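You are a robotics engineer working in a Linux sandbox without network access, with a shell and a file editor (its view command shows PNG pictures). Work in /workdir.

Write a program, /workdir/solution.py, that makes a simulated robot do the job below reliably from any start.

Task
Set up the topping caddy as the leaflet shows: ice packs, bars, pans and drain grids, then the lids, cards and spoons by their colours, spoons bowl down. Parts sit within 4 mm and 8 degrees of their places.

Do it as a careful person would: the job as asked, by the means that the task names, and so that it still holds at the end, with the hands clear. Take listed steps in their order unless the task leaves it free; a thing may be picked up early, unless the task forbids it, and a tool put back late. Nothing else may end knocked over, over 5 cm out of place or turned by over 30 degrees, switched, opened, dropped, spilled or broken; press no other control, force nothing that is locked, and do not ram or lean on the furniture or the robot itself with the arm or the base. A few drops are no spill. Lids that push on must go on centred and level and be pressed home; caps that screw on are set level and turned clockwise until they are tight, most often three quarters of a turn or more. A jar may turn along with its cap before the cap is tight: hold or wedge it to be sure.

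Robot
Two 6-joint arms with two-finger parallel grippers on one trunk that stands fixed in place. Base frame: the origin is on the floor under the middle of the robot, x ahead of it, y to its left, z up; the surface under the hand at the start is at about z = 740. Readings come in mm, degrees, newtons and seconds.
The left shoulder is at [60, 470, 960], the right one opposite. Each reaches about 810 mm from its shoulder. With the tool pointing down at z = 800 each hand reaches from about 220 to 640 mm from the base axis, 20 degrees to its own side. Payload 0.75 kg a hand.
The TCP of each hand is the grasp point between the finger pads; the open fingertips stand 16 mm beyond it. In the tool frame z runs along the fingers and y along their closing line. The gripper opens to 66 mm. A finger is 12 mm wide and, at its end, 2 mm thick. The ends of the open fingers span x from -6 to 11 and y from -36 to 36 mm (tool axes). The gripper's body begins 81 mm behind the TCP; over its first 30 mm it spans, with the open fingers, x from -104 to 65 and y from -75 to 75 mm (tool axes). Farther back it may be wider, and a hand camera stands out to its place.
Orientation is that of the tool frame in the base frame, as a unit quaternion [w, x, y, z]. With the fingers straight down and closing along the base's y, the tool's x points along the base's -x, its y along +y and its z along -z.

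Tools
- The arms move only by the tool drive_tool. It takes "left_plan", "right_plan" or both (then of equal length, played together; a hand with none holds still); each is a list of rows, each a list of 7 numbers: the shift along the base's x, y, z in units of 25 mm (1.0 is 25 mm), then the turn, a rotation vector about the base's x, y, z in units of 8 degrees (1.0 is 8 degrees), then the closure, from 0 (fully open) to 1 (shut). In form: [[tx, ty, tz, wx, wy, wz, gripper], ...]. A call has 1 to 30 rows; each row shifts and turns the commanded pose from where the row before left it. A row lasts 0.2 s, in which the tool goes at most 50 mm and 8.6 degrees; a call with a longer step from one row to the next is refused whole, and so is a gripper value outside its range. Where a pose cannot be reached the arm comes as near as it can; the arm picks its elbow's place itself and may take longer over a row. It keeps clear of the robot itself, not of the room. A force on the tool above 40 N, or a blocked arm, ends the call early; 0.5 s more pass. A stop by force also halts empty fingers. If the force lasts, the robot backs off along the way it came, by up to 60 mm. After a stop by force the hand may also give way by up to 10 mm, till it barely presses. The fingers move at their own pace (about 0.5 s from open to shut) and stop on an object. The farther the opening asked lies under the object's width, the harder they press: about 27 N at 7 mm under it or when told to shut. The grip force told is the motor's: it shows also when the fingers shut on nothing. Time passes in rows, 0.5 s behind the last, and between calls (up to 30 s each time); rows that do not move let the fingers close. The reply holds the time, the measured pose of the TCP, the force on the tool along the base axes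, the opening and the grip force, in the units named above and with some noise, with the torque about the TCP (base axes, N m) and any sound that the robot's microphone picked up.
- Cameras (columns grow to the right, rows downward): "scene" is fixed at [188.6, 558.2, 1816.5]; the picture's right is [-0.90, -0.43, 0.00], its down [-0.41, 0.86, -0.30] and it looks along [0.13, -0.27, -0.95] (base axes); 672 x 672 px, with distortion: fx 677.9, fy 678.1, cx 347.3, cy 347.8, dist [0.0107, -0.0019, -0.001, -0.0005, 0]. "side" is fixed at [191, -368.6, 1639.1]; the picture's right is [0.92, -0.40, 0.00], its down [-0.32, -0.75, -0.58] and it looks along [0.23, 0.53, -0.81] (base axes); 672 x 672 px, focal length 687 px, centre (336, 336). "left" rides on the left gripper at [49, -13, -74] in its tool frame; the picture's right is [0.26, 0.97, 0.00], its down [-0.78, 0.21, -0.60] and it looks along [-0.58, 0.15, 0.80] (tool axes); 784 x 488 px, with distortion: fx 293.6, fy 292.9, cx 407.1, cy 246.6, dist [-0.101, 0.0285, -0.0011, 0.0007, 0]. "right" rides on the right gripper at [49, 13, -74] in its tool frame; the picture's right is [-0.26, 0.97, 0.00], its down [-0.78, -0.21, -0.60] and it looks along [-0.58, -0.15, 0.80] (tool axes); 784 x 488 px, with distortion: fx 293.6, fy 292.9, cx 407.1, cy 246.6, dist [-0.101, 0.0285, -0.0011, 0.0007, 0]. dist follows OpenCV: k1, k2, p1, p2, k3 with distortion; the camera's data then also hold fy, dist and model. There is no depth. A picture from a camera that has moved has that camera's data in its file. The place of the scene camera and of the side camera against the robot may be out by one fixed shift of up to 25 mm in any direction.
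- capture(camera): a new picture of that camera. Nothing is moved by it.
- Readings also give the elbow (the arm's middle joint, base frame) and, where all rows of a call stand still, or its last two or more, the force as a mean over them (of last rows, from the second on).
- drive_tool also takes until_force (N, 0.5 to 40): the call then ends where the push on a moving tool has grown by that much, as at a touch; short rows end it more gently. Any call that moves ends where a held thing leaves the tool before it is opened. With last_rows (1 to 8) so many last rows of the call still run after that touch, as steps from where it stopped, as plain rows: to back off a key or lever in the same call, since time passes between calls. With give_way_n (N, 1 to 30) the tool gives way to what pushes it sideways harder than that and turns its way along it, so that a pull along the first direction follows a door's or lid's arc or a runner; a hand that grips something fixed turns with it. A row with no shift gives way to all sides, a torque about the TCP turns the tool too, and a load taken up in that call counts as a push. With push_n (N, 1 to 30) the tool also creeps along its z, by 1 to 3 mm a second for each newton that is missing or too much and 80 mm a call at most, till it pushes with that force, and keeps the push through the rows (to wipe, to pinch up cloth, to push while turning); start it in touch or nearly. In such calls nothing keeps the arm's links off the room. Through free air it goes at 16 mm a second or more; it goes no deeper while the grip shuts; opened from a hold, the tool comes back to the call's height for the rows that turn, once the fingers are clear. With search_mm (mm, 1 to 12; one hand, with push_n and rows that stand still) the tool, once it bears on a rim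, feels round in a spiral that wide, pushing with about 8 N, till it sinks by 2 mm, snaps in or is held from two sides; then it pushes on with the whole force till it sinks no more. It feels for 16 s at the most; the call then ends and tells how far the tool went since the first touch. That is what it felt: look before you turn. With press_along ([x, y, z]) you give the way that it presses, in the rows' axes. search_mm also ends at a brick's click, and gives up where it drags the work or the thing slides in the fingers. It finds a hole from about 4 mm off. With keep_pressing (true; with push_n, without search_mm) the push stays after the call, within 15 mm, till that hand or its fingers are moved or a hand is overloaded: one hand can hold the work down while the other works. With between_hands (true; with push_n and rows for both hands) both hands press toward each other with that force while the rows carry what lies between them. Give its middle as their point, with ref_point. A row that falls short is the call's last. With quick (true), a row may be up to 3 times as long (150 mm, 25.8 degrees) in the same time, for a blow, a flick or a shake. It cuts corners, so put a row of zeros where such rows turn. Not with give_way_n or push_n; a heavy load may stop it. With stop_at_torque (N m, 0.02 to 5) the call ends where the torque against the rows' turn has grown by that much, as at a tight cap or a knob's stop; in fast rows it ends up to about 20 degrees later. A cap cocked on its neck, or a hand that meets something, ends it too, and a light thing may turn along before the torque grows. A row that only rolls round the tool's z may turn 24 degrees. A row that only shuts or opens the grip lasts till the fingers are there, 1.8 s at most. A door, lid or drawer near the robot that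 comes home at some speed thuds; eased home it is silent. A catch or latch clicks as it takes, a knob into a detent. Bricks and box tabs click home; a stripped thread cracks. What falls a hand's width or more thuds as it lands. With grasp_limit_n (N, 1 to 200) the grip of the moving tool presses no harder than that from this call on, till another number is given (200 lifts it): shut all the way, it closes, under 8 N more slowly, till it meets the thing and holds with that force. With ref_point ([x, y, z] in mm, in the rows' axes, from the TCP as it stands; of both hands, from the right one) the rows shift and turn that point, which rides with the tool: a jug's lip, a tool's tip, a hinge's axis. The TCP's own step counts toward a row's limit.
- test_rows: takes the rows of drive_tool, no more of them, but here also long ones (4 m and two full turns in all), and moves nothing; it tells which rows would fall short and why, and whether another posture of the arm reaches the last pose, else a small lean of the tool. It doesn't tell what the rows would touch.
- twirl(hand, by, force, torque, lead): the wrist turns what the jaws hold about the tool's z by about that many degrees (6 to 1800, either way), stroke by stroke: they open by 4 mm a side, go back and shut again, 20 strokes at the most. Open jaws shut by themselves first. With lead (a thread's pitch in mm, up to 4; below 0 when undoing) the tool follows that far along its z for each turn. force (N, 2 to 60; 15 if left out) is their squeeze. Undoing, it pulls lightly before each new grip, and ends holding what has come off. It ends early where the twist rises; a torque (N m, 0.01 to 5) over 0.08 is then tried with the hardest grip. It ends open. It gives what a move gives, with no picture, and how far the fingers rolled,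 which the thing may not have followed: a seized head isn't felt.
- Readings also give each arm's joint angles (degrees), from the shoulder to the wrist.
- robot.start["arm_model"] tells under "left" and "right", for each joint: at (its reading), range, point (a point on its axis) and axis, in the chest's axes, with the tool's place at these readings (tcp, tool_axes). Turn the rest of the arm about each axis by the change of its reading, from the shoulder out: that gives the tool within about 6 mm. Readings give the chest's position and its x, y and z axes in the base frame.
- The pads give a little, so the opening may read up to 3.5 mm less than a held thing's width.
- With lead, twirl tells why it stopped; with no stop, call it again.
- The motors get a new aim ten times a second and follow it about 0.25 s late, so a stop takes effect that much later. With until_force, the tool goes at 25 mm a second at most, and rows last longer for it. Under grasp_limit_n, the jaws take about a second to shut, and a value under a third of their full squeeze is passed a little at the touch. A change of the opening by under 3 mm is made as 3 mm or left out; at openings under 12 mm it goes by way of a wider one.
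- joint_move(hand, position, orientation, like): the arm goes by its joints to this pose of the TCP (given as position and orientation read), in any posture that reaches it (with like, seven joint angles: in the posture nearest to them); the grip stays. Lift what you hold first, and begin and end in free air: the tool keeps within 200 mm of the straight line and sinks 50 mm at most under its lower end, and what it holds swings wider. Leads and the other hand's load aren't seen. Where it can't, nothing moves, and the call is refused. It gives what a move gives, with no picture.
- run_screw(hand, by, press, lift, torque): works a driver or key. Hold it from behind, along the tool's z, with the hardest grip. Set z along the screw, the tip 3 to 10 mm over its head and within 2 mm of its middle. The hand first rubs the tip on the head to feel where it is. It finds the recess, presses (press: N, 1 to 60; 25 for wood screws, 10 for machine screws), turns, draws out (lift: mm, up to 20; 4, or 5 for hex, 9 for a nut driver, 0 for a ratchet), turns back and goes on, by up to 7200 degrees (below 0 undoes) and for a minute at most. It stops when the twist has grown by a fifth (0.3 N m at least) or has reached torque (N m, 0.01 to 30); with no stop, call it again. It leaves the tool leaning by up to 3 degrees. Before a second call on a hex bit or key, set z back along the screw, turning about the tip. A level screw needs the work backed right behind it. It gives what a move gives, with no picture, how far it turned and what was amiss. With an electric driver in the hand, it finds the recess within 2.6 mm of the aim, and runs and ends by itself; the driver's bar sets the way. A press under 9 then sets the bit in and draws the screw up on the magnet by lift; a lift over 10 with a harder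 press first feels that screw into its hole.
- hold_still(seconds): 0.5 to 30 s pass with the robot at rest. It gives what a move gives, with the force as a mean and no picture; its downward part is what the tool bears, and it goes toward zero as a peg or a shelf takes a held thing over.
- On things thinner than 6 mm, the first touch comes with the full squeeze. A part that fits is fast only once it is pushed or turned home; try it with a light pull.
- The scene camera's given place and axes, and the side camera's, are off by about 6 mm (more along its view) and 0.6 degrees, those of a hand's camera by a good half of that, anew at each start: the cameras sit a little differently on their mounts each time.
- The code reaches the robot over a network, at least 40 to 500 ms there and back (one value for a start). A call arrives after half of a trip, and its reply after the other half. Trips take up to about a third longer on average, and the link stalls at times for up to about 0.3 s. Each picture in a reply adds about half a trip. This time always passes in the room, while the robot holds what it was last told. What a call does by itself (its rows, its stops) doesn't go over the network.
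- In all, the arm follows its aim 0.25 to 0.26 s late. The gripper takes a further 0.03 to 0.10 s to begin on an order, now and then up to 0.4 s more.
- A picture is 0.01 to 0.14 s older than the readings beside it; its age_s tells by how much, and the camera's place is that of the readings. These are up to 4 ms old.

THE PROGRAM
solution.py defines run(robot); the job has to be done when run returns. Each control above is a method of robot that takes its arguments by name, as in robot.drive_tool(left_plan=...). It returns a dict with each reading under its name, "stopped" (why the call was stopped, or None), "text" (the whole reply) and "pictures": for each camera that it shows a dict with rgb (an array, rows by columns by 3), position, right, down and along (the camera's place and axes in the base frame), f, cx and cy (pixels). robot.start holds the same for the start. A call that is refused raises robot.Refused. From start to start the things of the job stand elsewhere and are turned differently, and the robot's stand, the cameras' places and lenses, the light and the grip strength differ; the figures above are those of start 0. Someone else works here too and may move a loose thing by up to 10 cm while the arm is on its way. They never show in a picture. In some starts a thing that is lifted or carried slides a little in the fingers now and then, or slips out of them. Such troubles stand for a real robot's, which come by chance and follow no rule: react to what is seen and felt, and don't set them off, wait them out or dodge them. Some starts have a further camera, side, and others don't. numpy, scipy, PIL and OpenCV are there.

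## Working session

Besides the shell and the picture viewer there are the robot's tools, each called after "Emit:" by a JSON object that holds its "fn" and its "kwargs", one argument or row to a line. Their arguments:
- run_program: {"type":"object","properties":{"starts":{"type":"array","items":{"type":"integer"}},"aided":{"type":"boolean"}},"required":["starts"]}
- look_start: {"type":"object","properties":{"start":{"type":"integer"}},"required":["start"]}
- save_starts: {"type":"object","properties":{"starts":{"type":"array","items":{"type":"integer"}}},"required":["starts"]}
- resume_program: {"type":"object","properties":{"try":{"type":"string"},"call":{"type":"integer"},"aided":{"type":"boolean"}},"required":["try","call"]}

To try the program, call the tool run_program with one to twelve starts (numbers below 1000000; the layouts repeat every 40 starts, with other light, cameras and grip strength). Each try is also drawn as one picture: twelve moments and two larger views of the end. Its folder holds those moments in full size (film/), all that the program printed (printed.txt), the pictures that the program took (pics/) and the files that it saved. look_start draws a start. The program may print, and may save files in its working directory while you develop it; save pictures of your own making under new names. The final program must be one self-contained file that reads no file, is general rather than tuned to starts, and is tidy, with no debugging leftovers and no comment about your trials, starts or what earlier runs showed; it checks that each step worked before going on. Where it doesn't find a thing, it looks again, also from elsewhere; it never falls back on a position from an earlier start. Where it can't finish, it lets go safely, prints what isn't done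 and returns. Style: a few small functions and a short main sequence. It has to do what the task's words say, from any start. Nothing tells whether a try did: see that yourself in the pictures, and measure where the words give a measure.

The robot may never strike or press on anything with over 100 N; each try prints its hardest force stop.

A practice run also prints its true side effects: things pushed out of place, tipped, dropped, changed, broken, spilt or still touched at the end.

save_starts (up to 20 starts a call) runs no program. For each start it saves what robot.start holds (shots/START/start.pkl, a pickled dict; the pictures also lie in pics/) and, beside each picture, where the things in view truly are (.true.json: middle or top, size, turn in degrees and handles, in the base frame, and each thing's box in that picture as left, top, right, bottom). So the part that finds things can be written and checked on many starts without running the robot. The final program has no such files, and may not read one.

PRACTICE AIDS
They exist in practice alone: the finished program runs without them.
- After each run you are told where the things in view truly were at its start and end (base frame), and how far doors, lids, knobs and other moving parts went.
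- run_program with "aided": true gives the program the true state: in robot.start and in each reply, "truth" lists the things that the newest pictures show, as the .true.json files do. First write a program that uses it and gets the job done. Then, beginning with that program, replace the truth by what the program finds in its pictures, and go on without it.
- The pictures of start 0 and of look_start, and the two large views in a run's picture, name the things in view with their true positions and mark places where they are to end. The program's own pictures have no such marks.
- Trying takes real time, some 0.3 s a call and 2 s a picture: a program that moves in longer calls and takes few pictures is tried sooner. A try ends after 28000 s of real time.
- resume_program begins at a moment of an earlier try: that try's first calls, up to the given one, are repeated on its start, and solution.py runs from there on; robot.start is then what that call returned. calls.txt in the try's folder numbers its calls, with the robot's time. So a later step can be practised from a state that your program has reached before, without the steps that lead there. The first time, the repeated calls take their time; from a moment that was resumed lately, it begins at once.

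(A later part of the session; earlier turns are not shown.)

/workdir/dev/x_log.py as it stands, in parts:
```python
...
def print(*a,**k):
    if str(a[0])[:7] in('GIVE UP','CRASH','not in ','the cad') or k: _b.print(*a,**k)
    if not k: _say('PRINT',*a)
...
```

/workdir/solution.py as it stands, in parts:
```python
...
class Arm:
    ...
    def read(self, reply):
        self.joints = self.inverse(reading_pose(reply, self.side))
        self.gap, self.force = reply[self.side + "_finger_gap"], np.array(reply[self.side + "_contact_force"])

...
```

View /tmp/e.png

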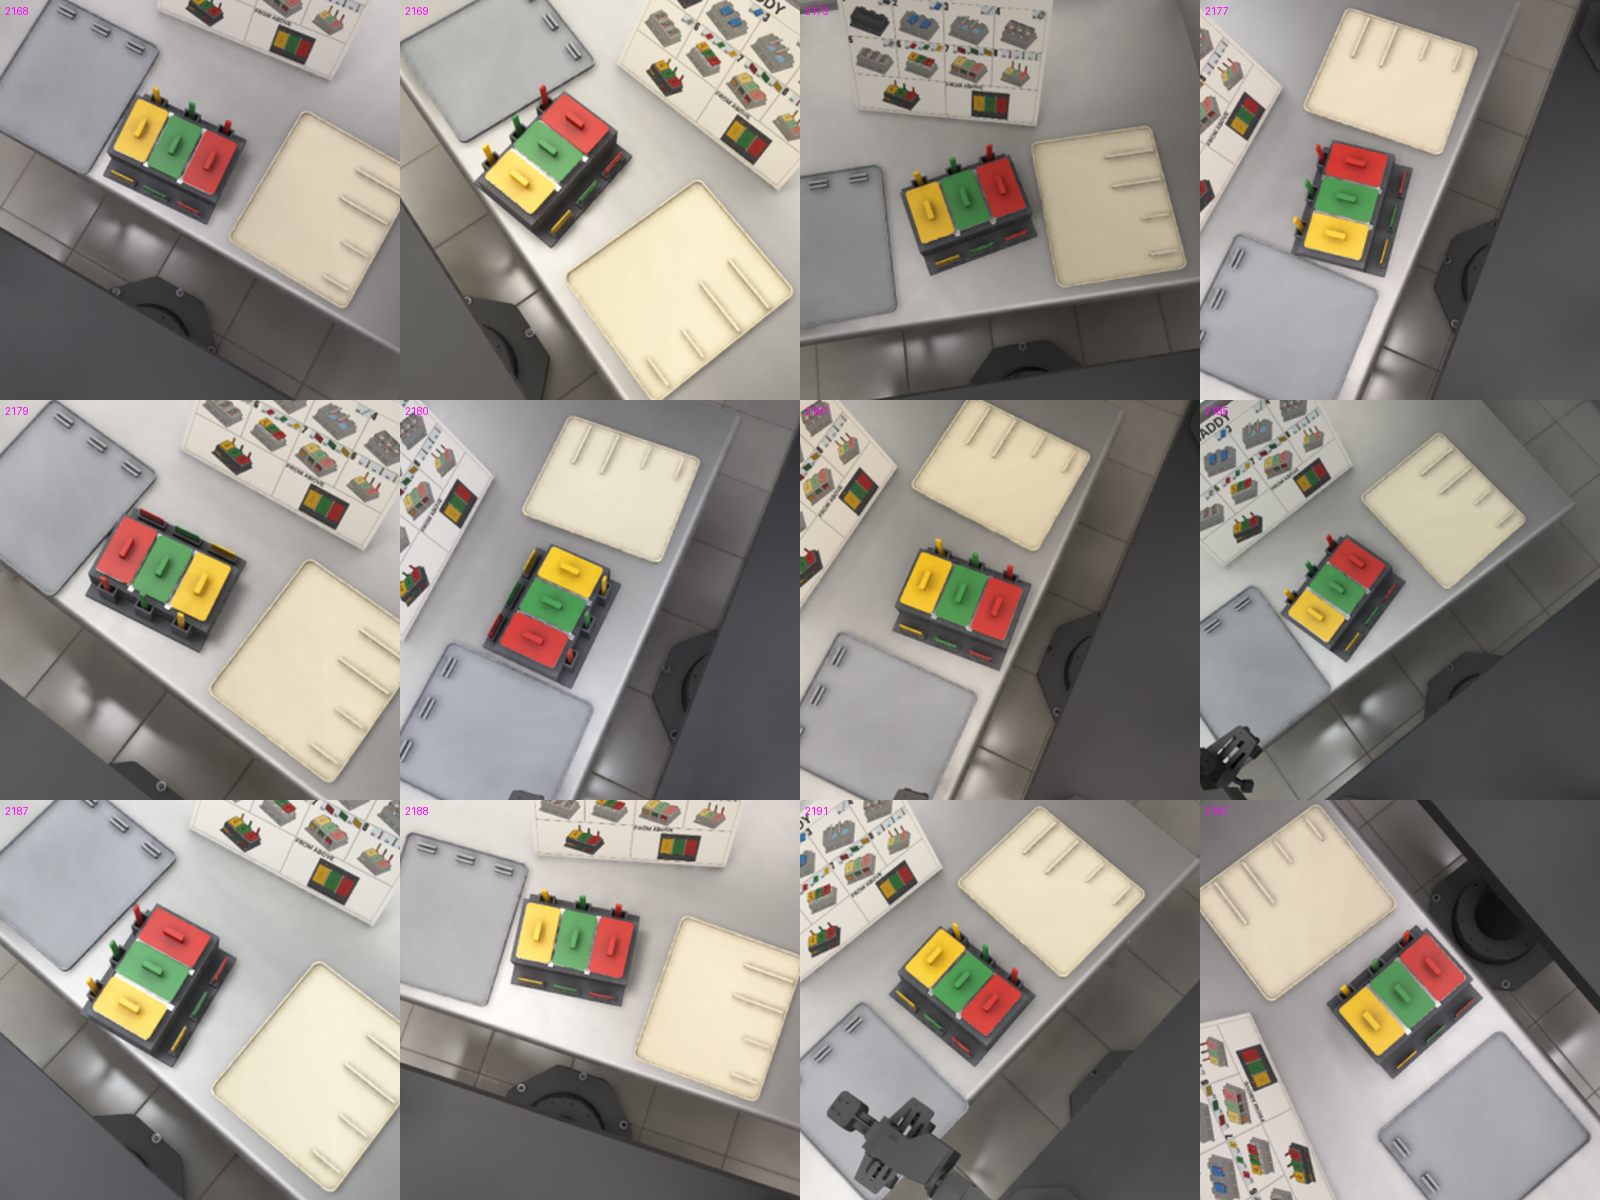

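View /tmp/f.png

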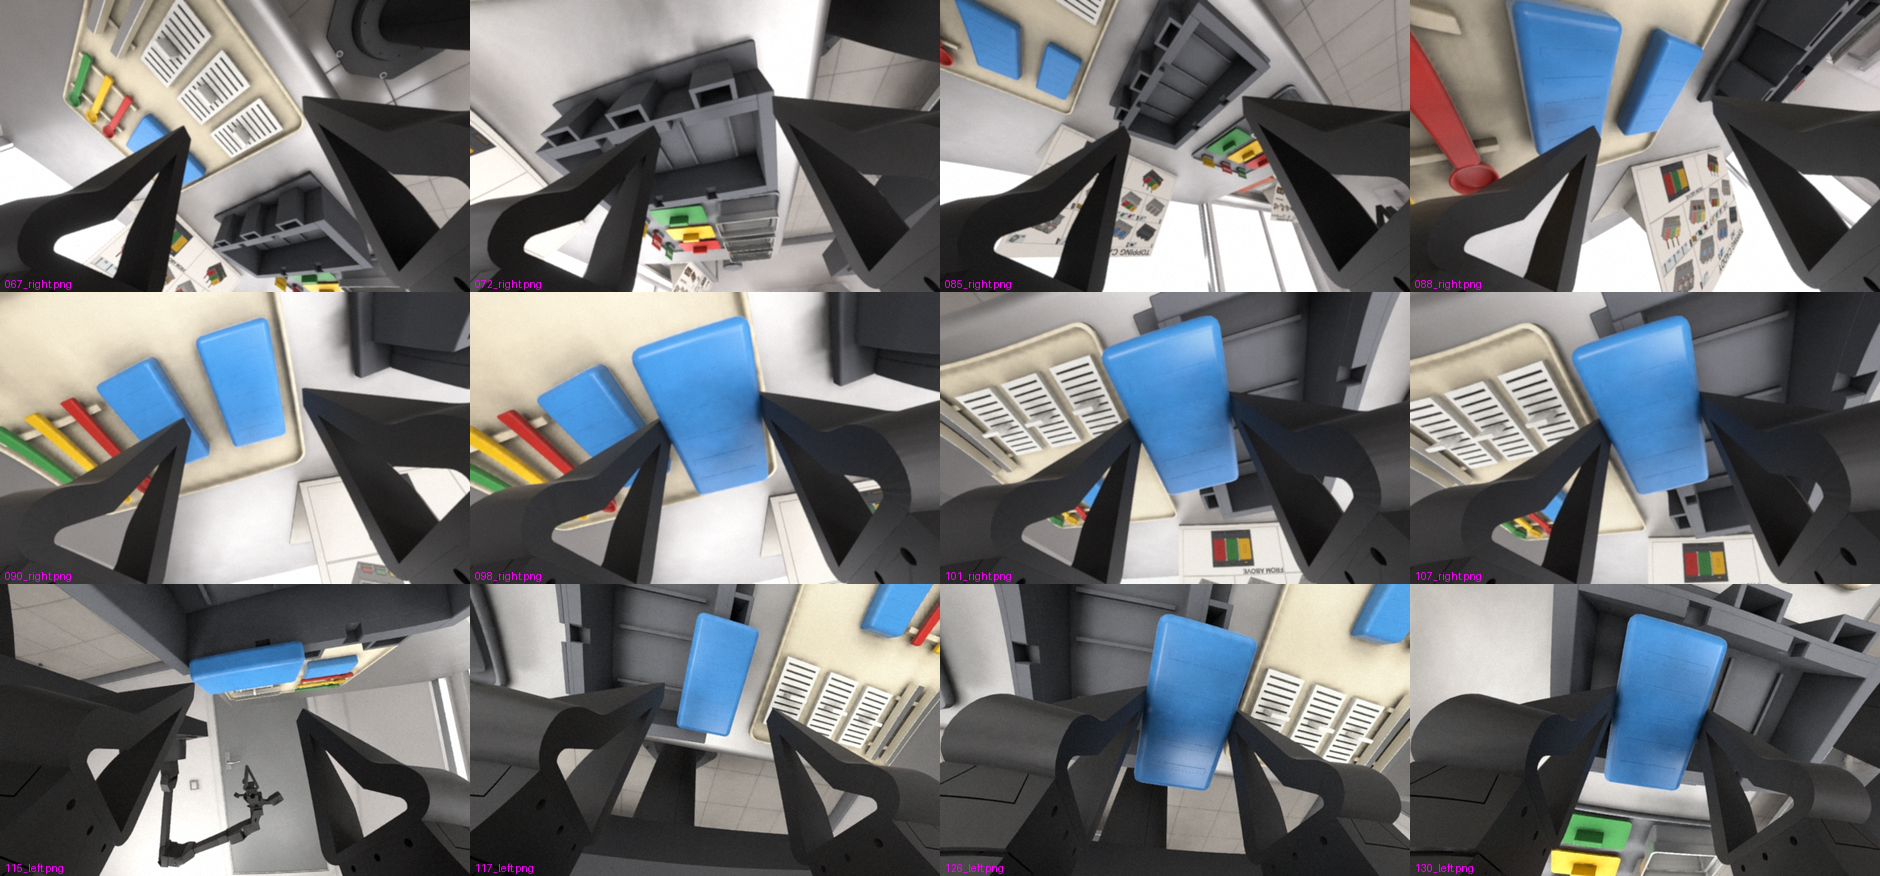

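View /workdir/runs/041_start2197/film.png

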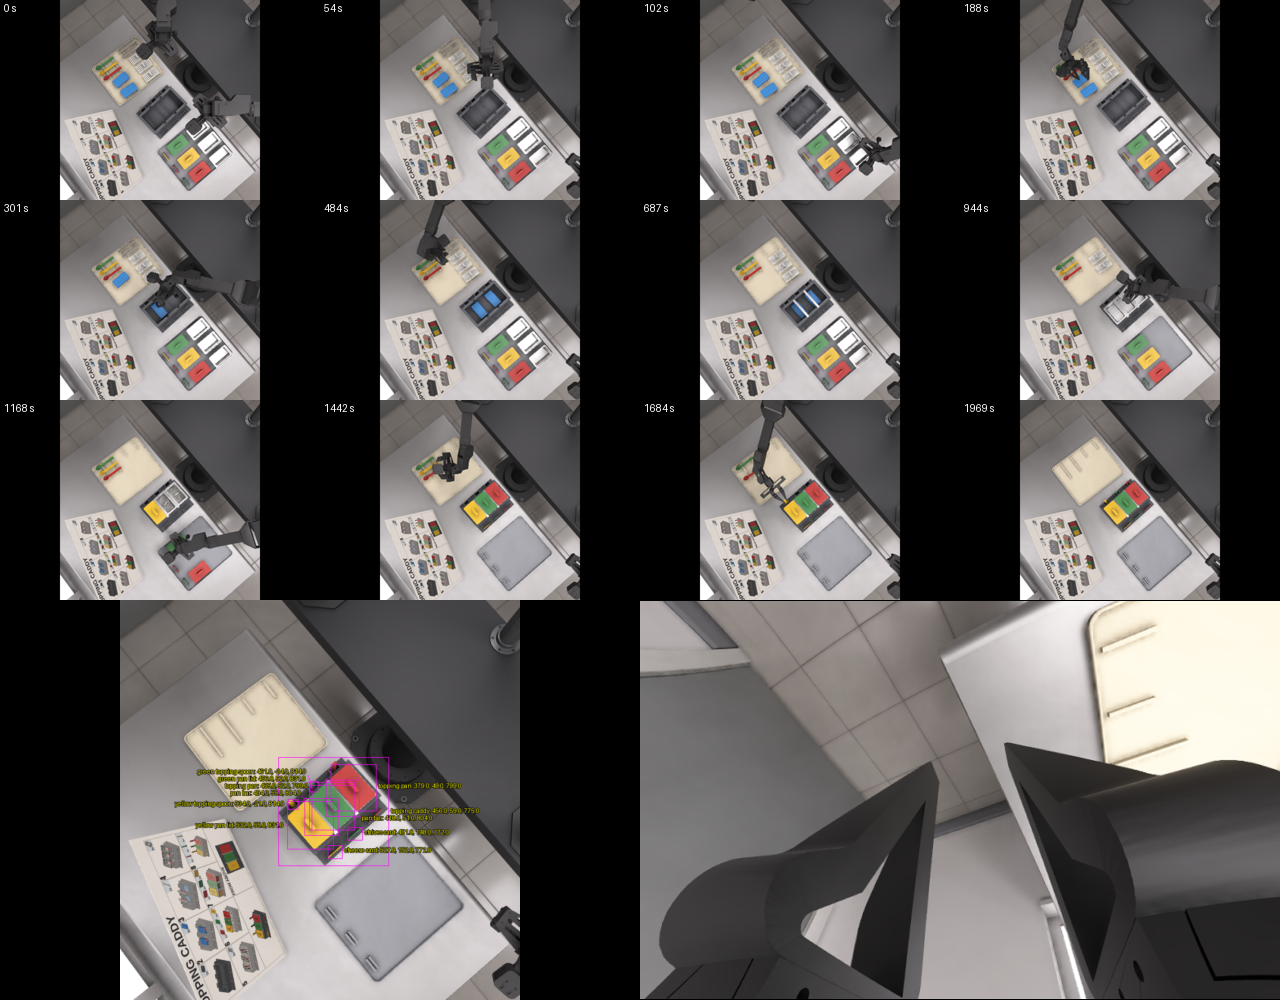

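```bash
cd /workdir && cmp solution.py dev/solution_041.py && echo same_as_tested && python -c "import ast;ast.parse(open('solution.py').read());print('parses')" && wc -l solution.py && grep -nE "open\(|pickle|truth|imwrite|np\.load|np\.save" solution.py | head
```

```text
same_as_tested
parses
2373 solution.py
```

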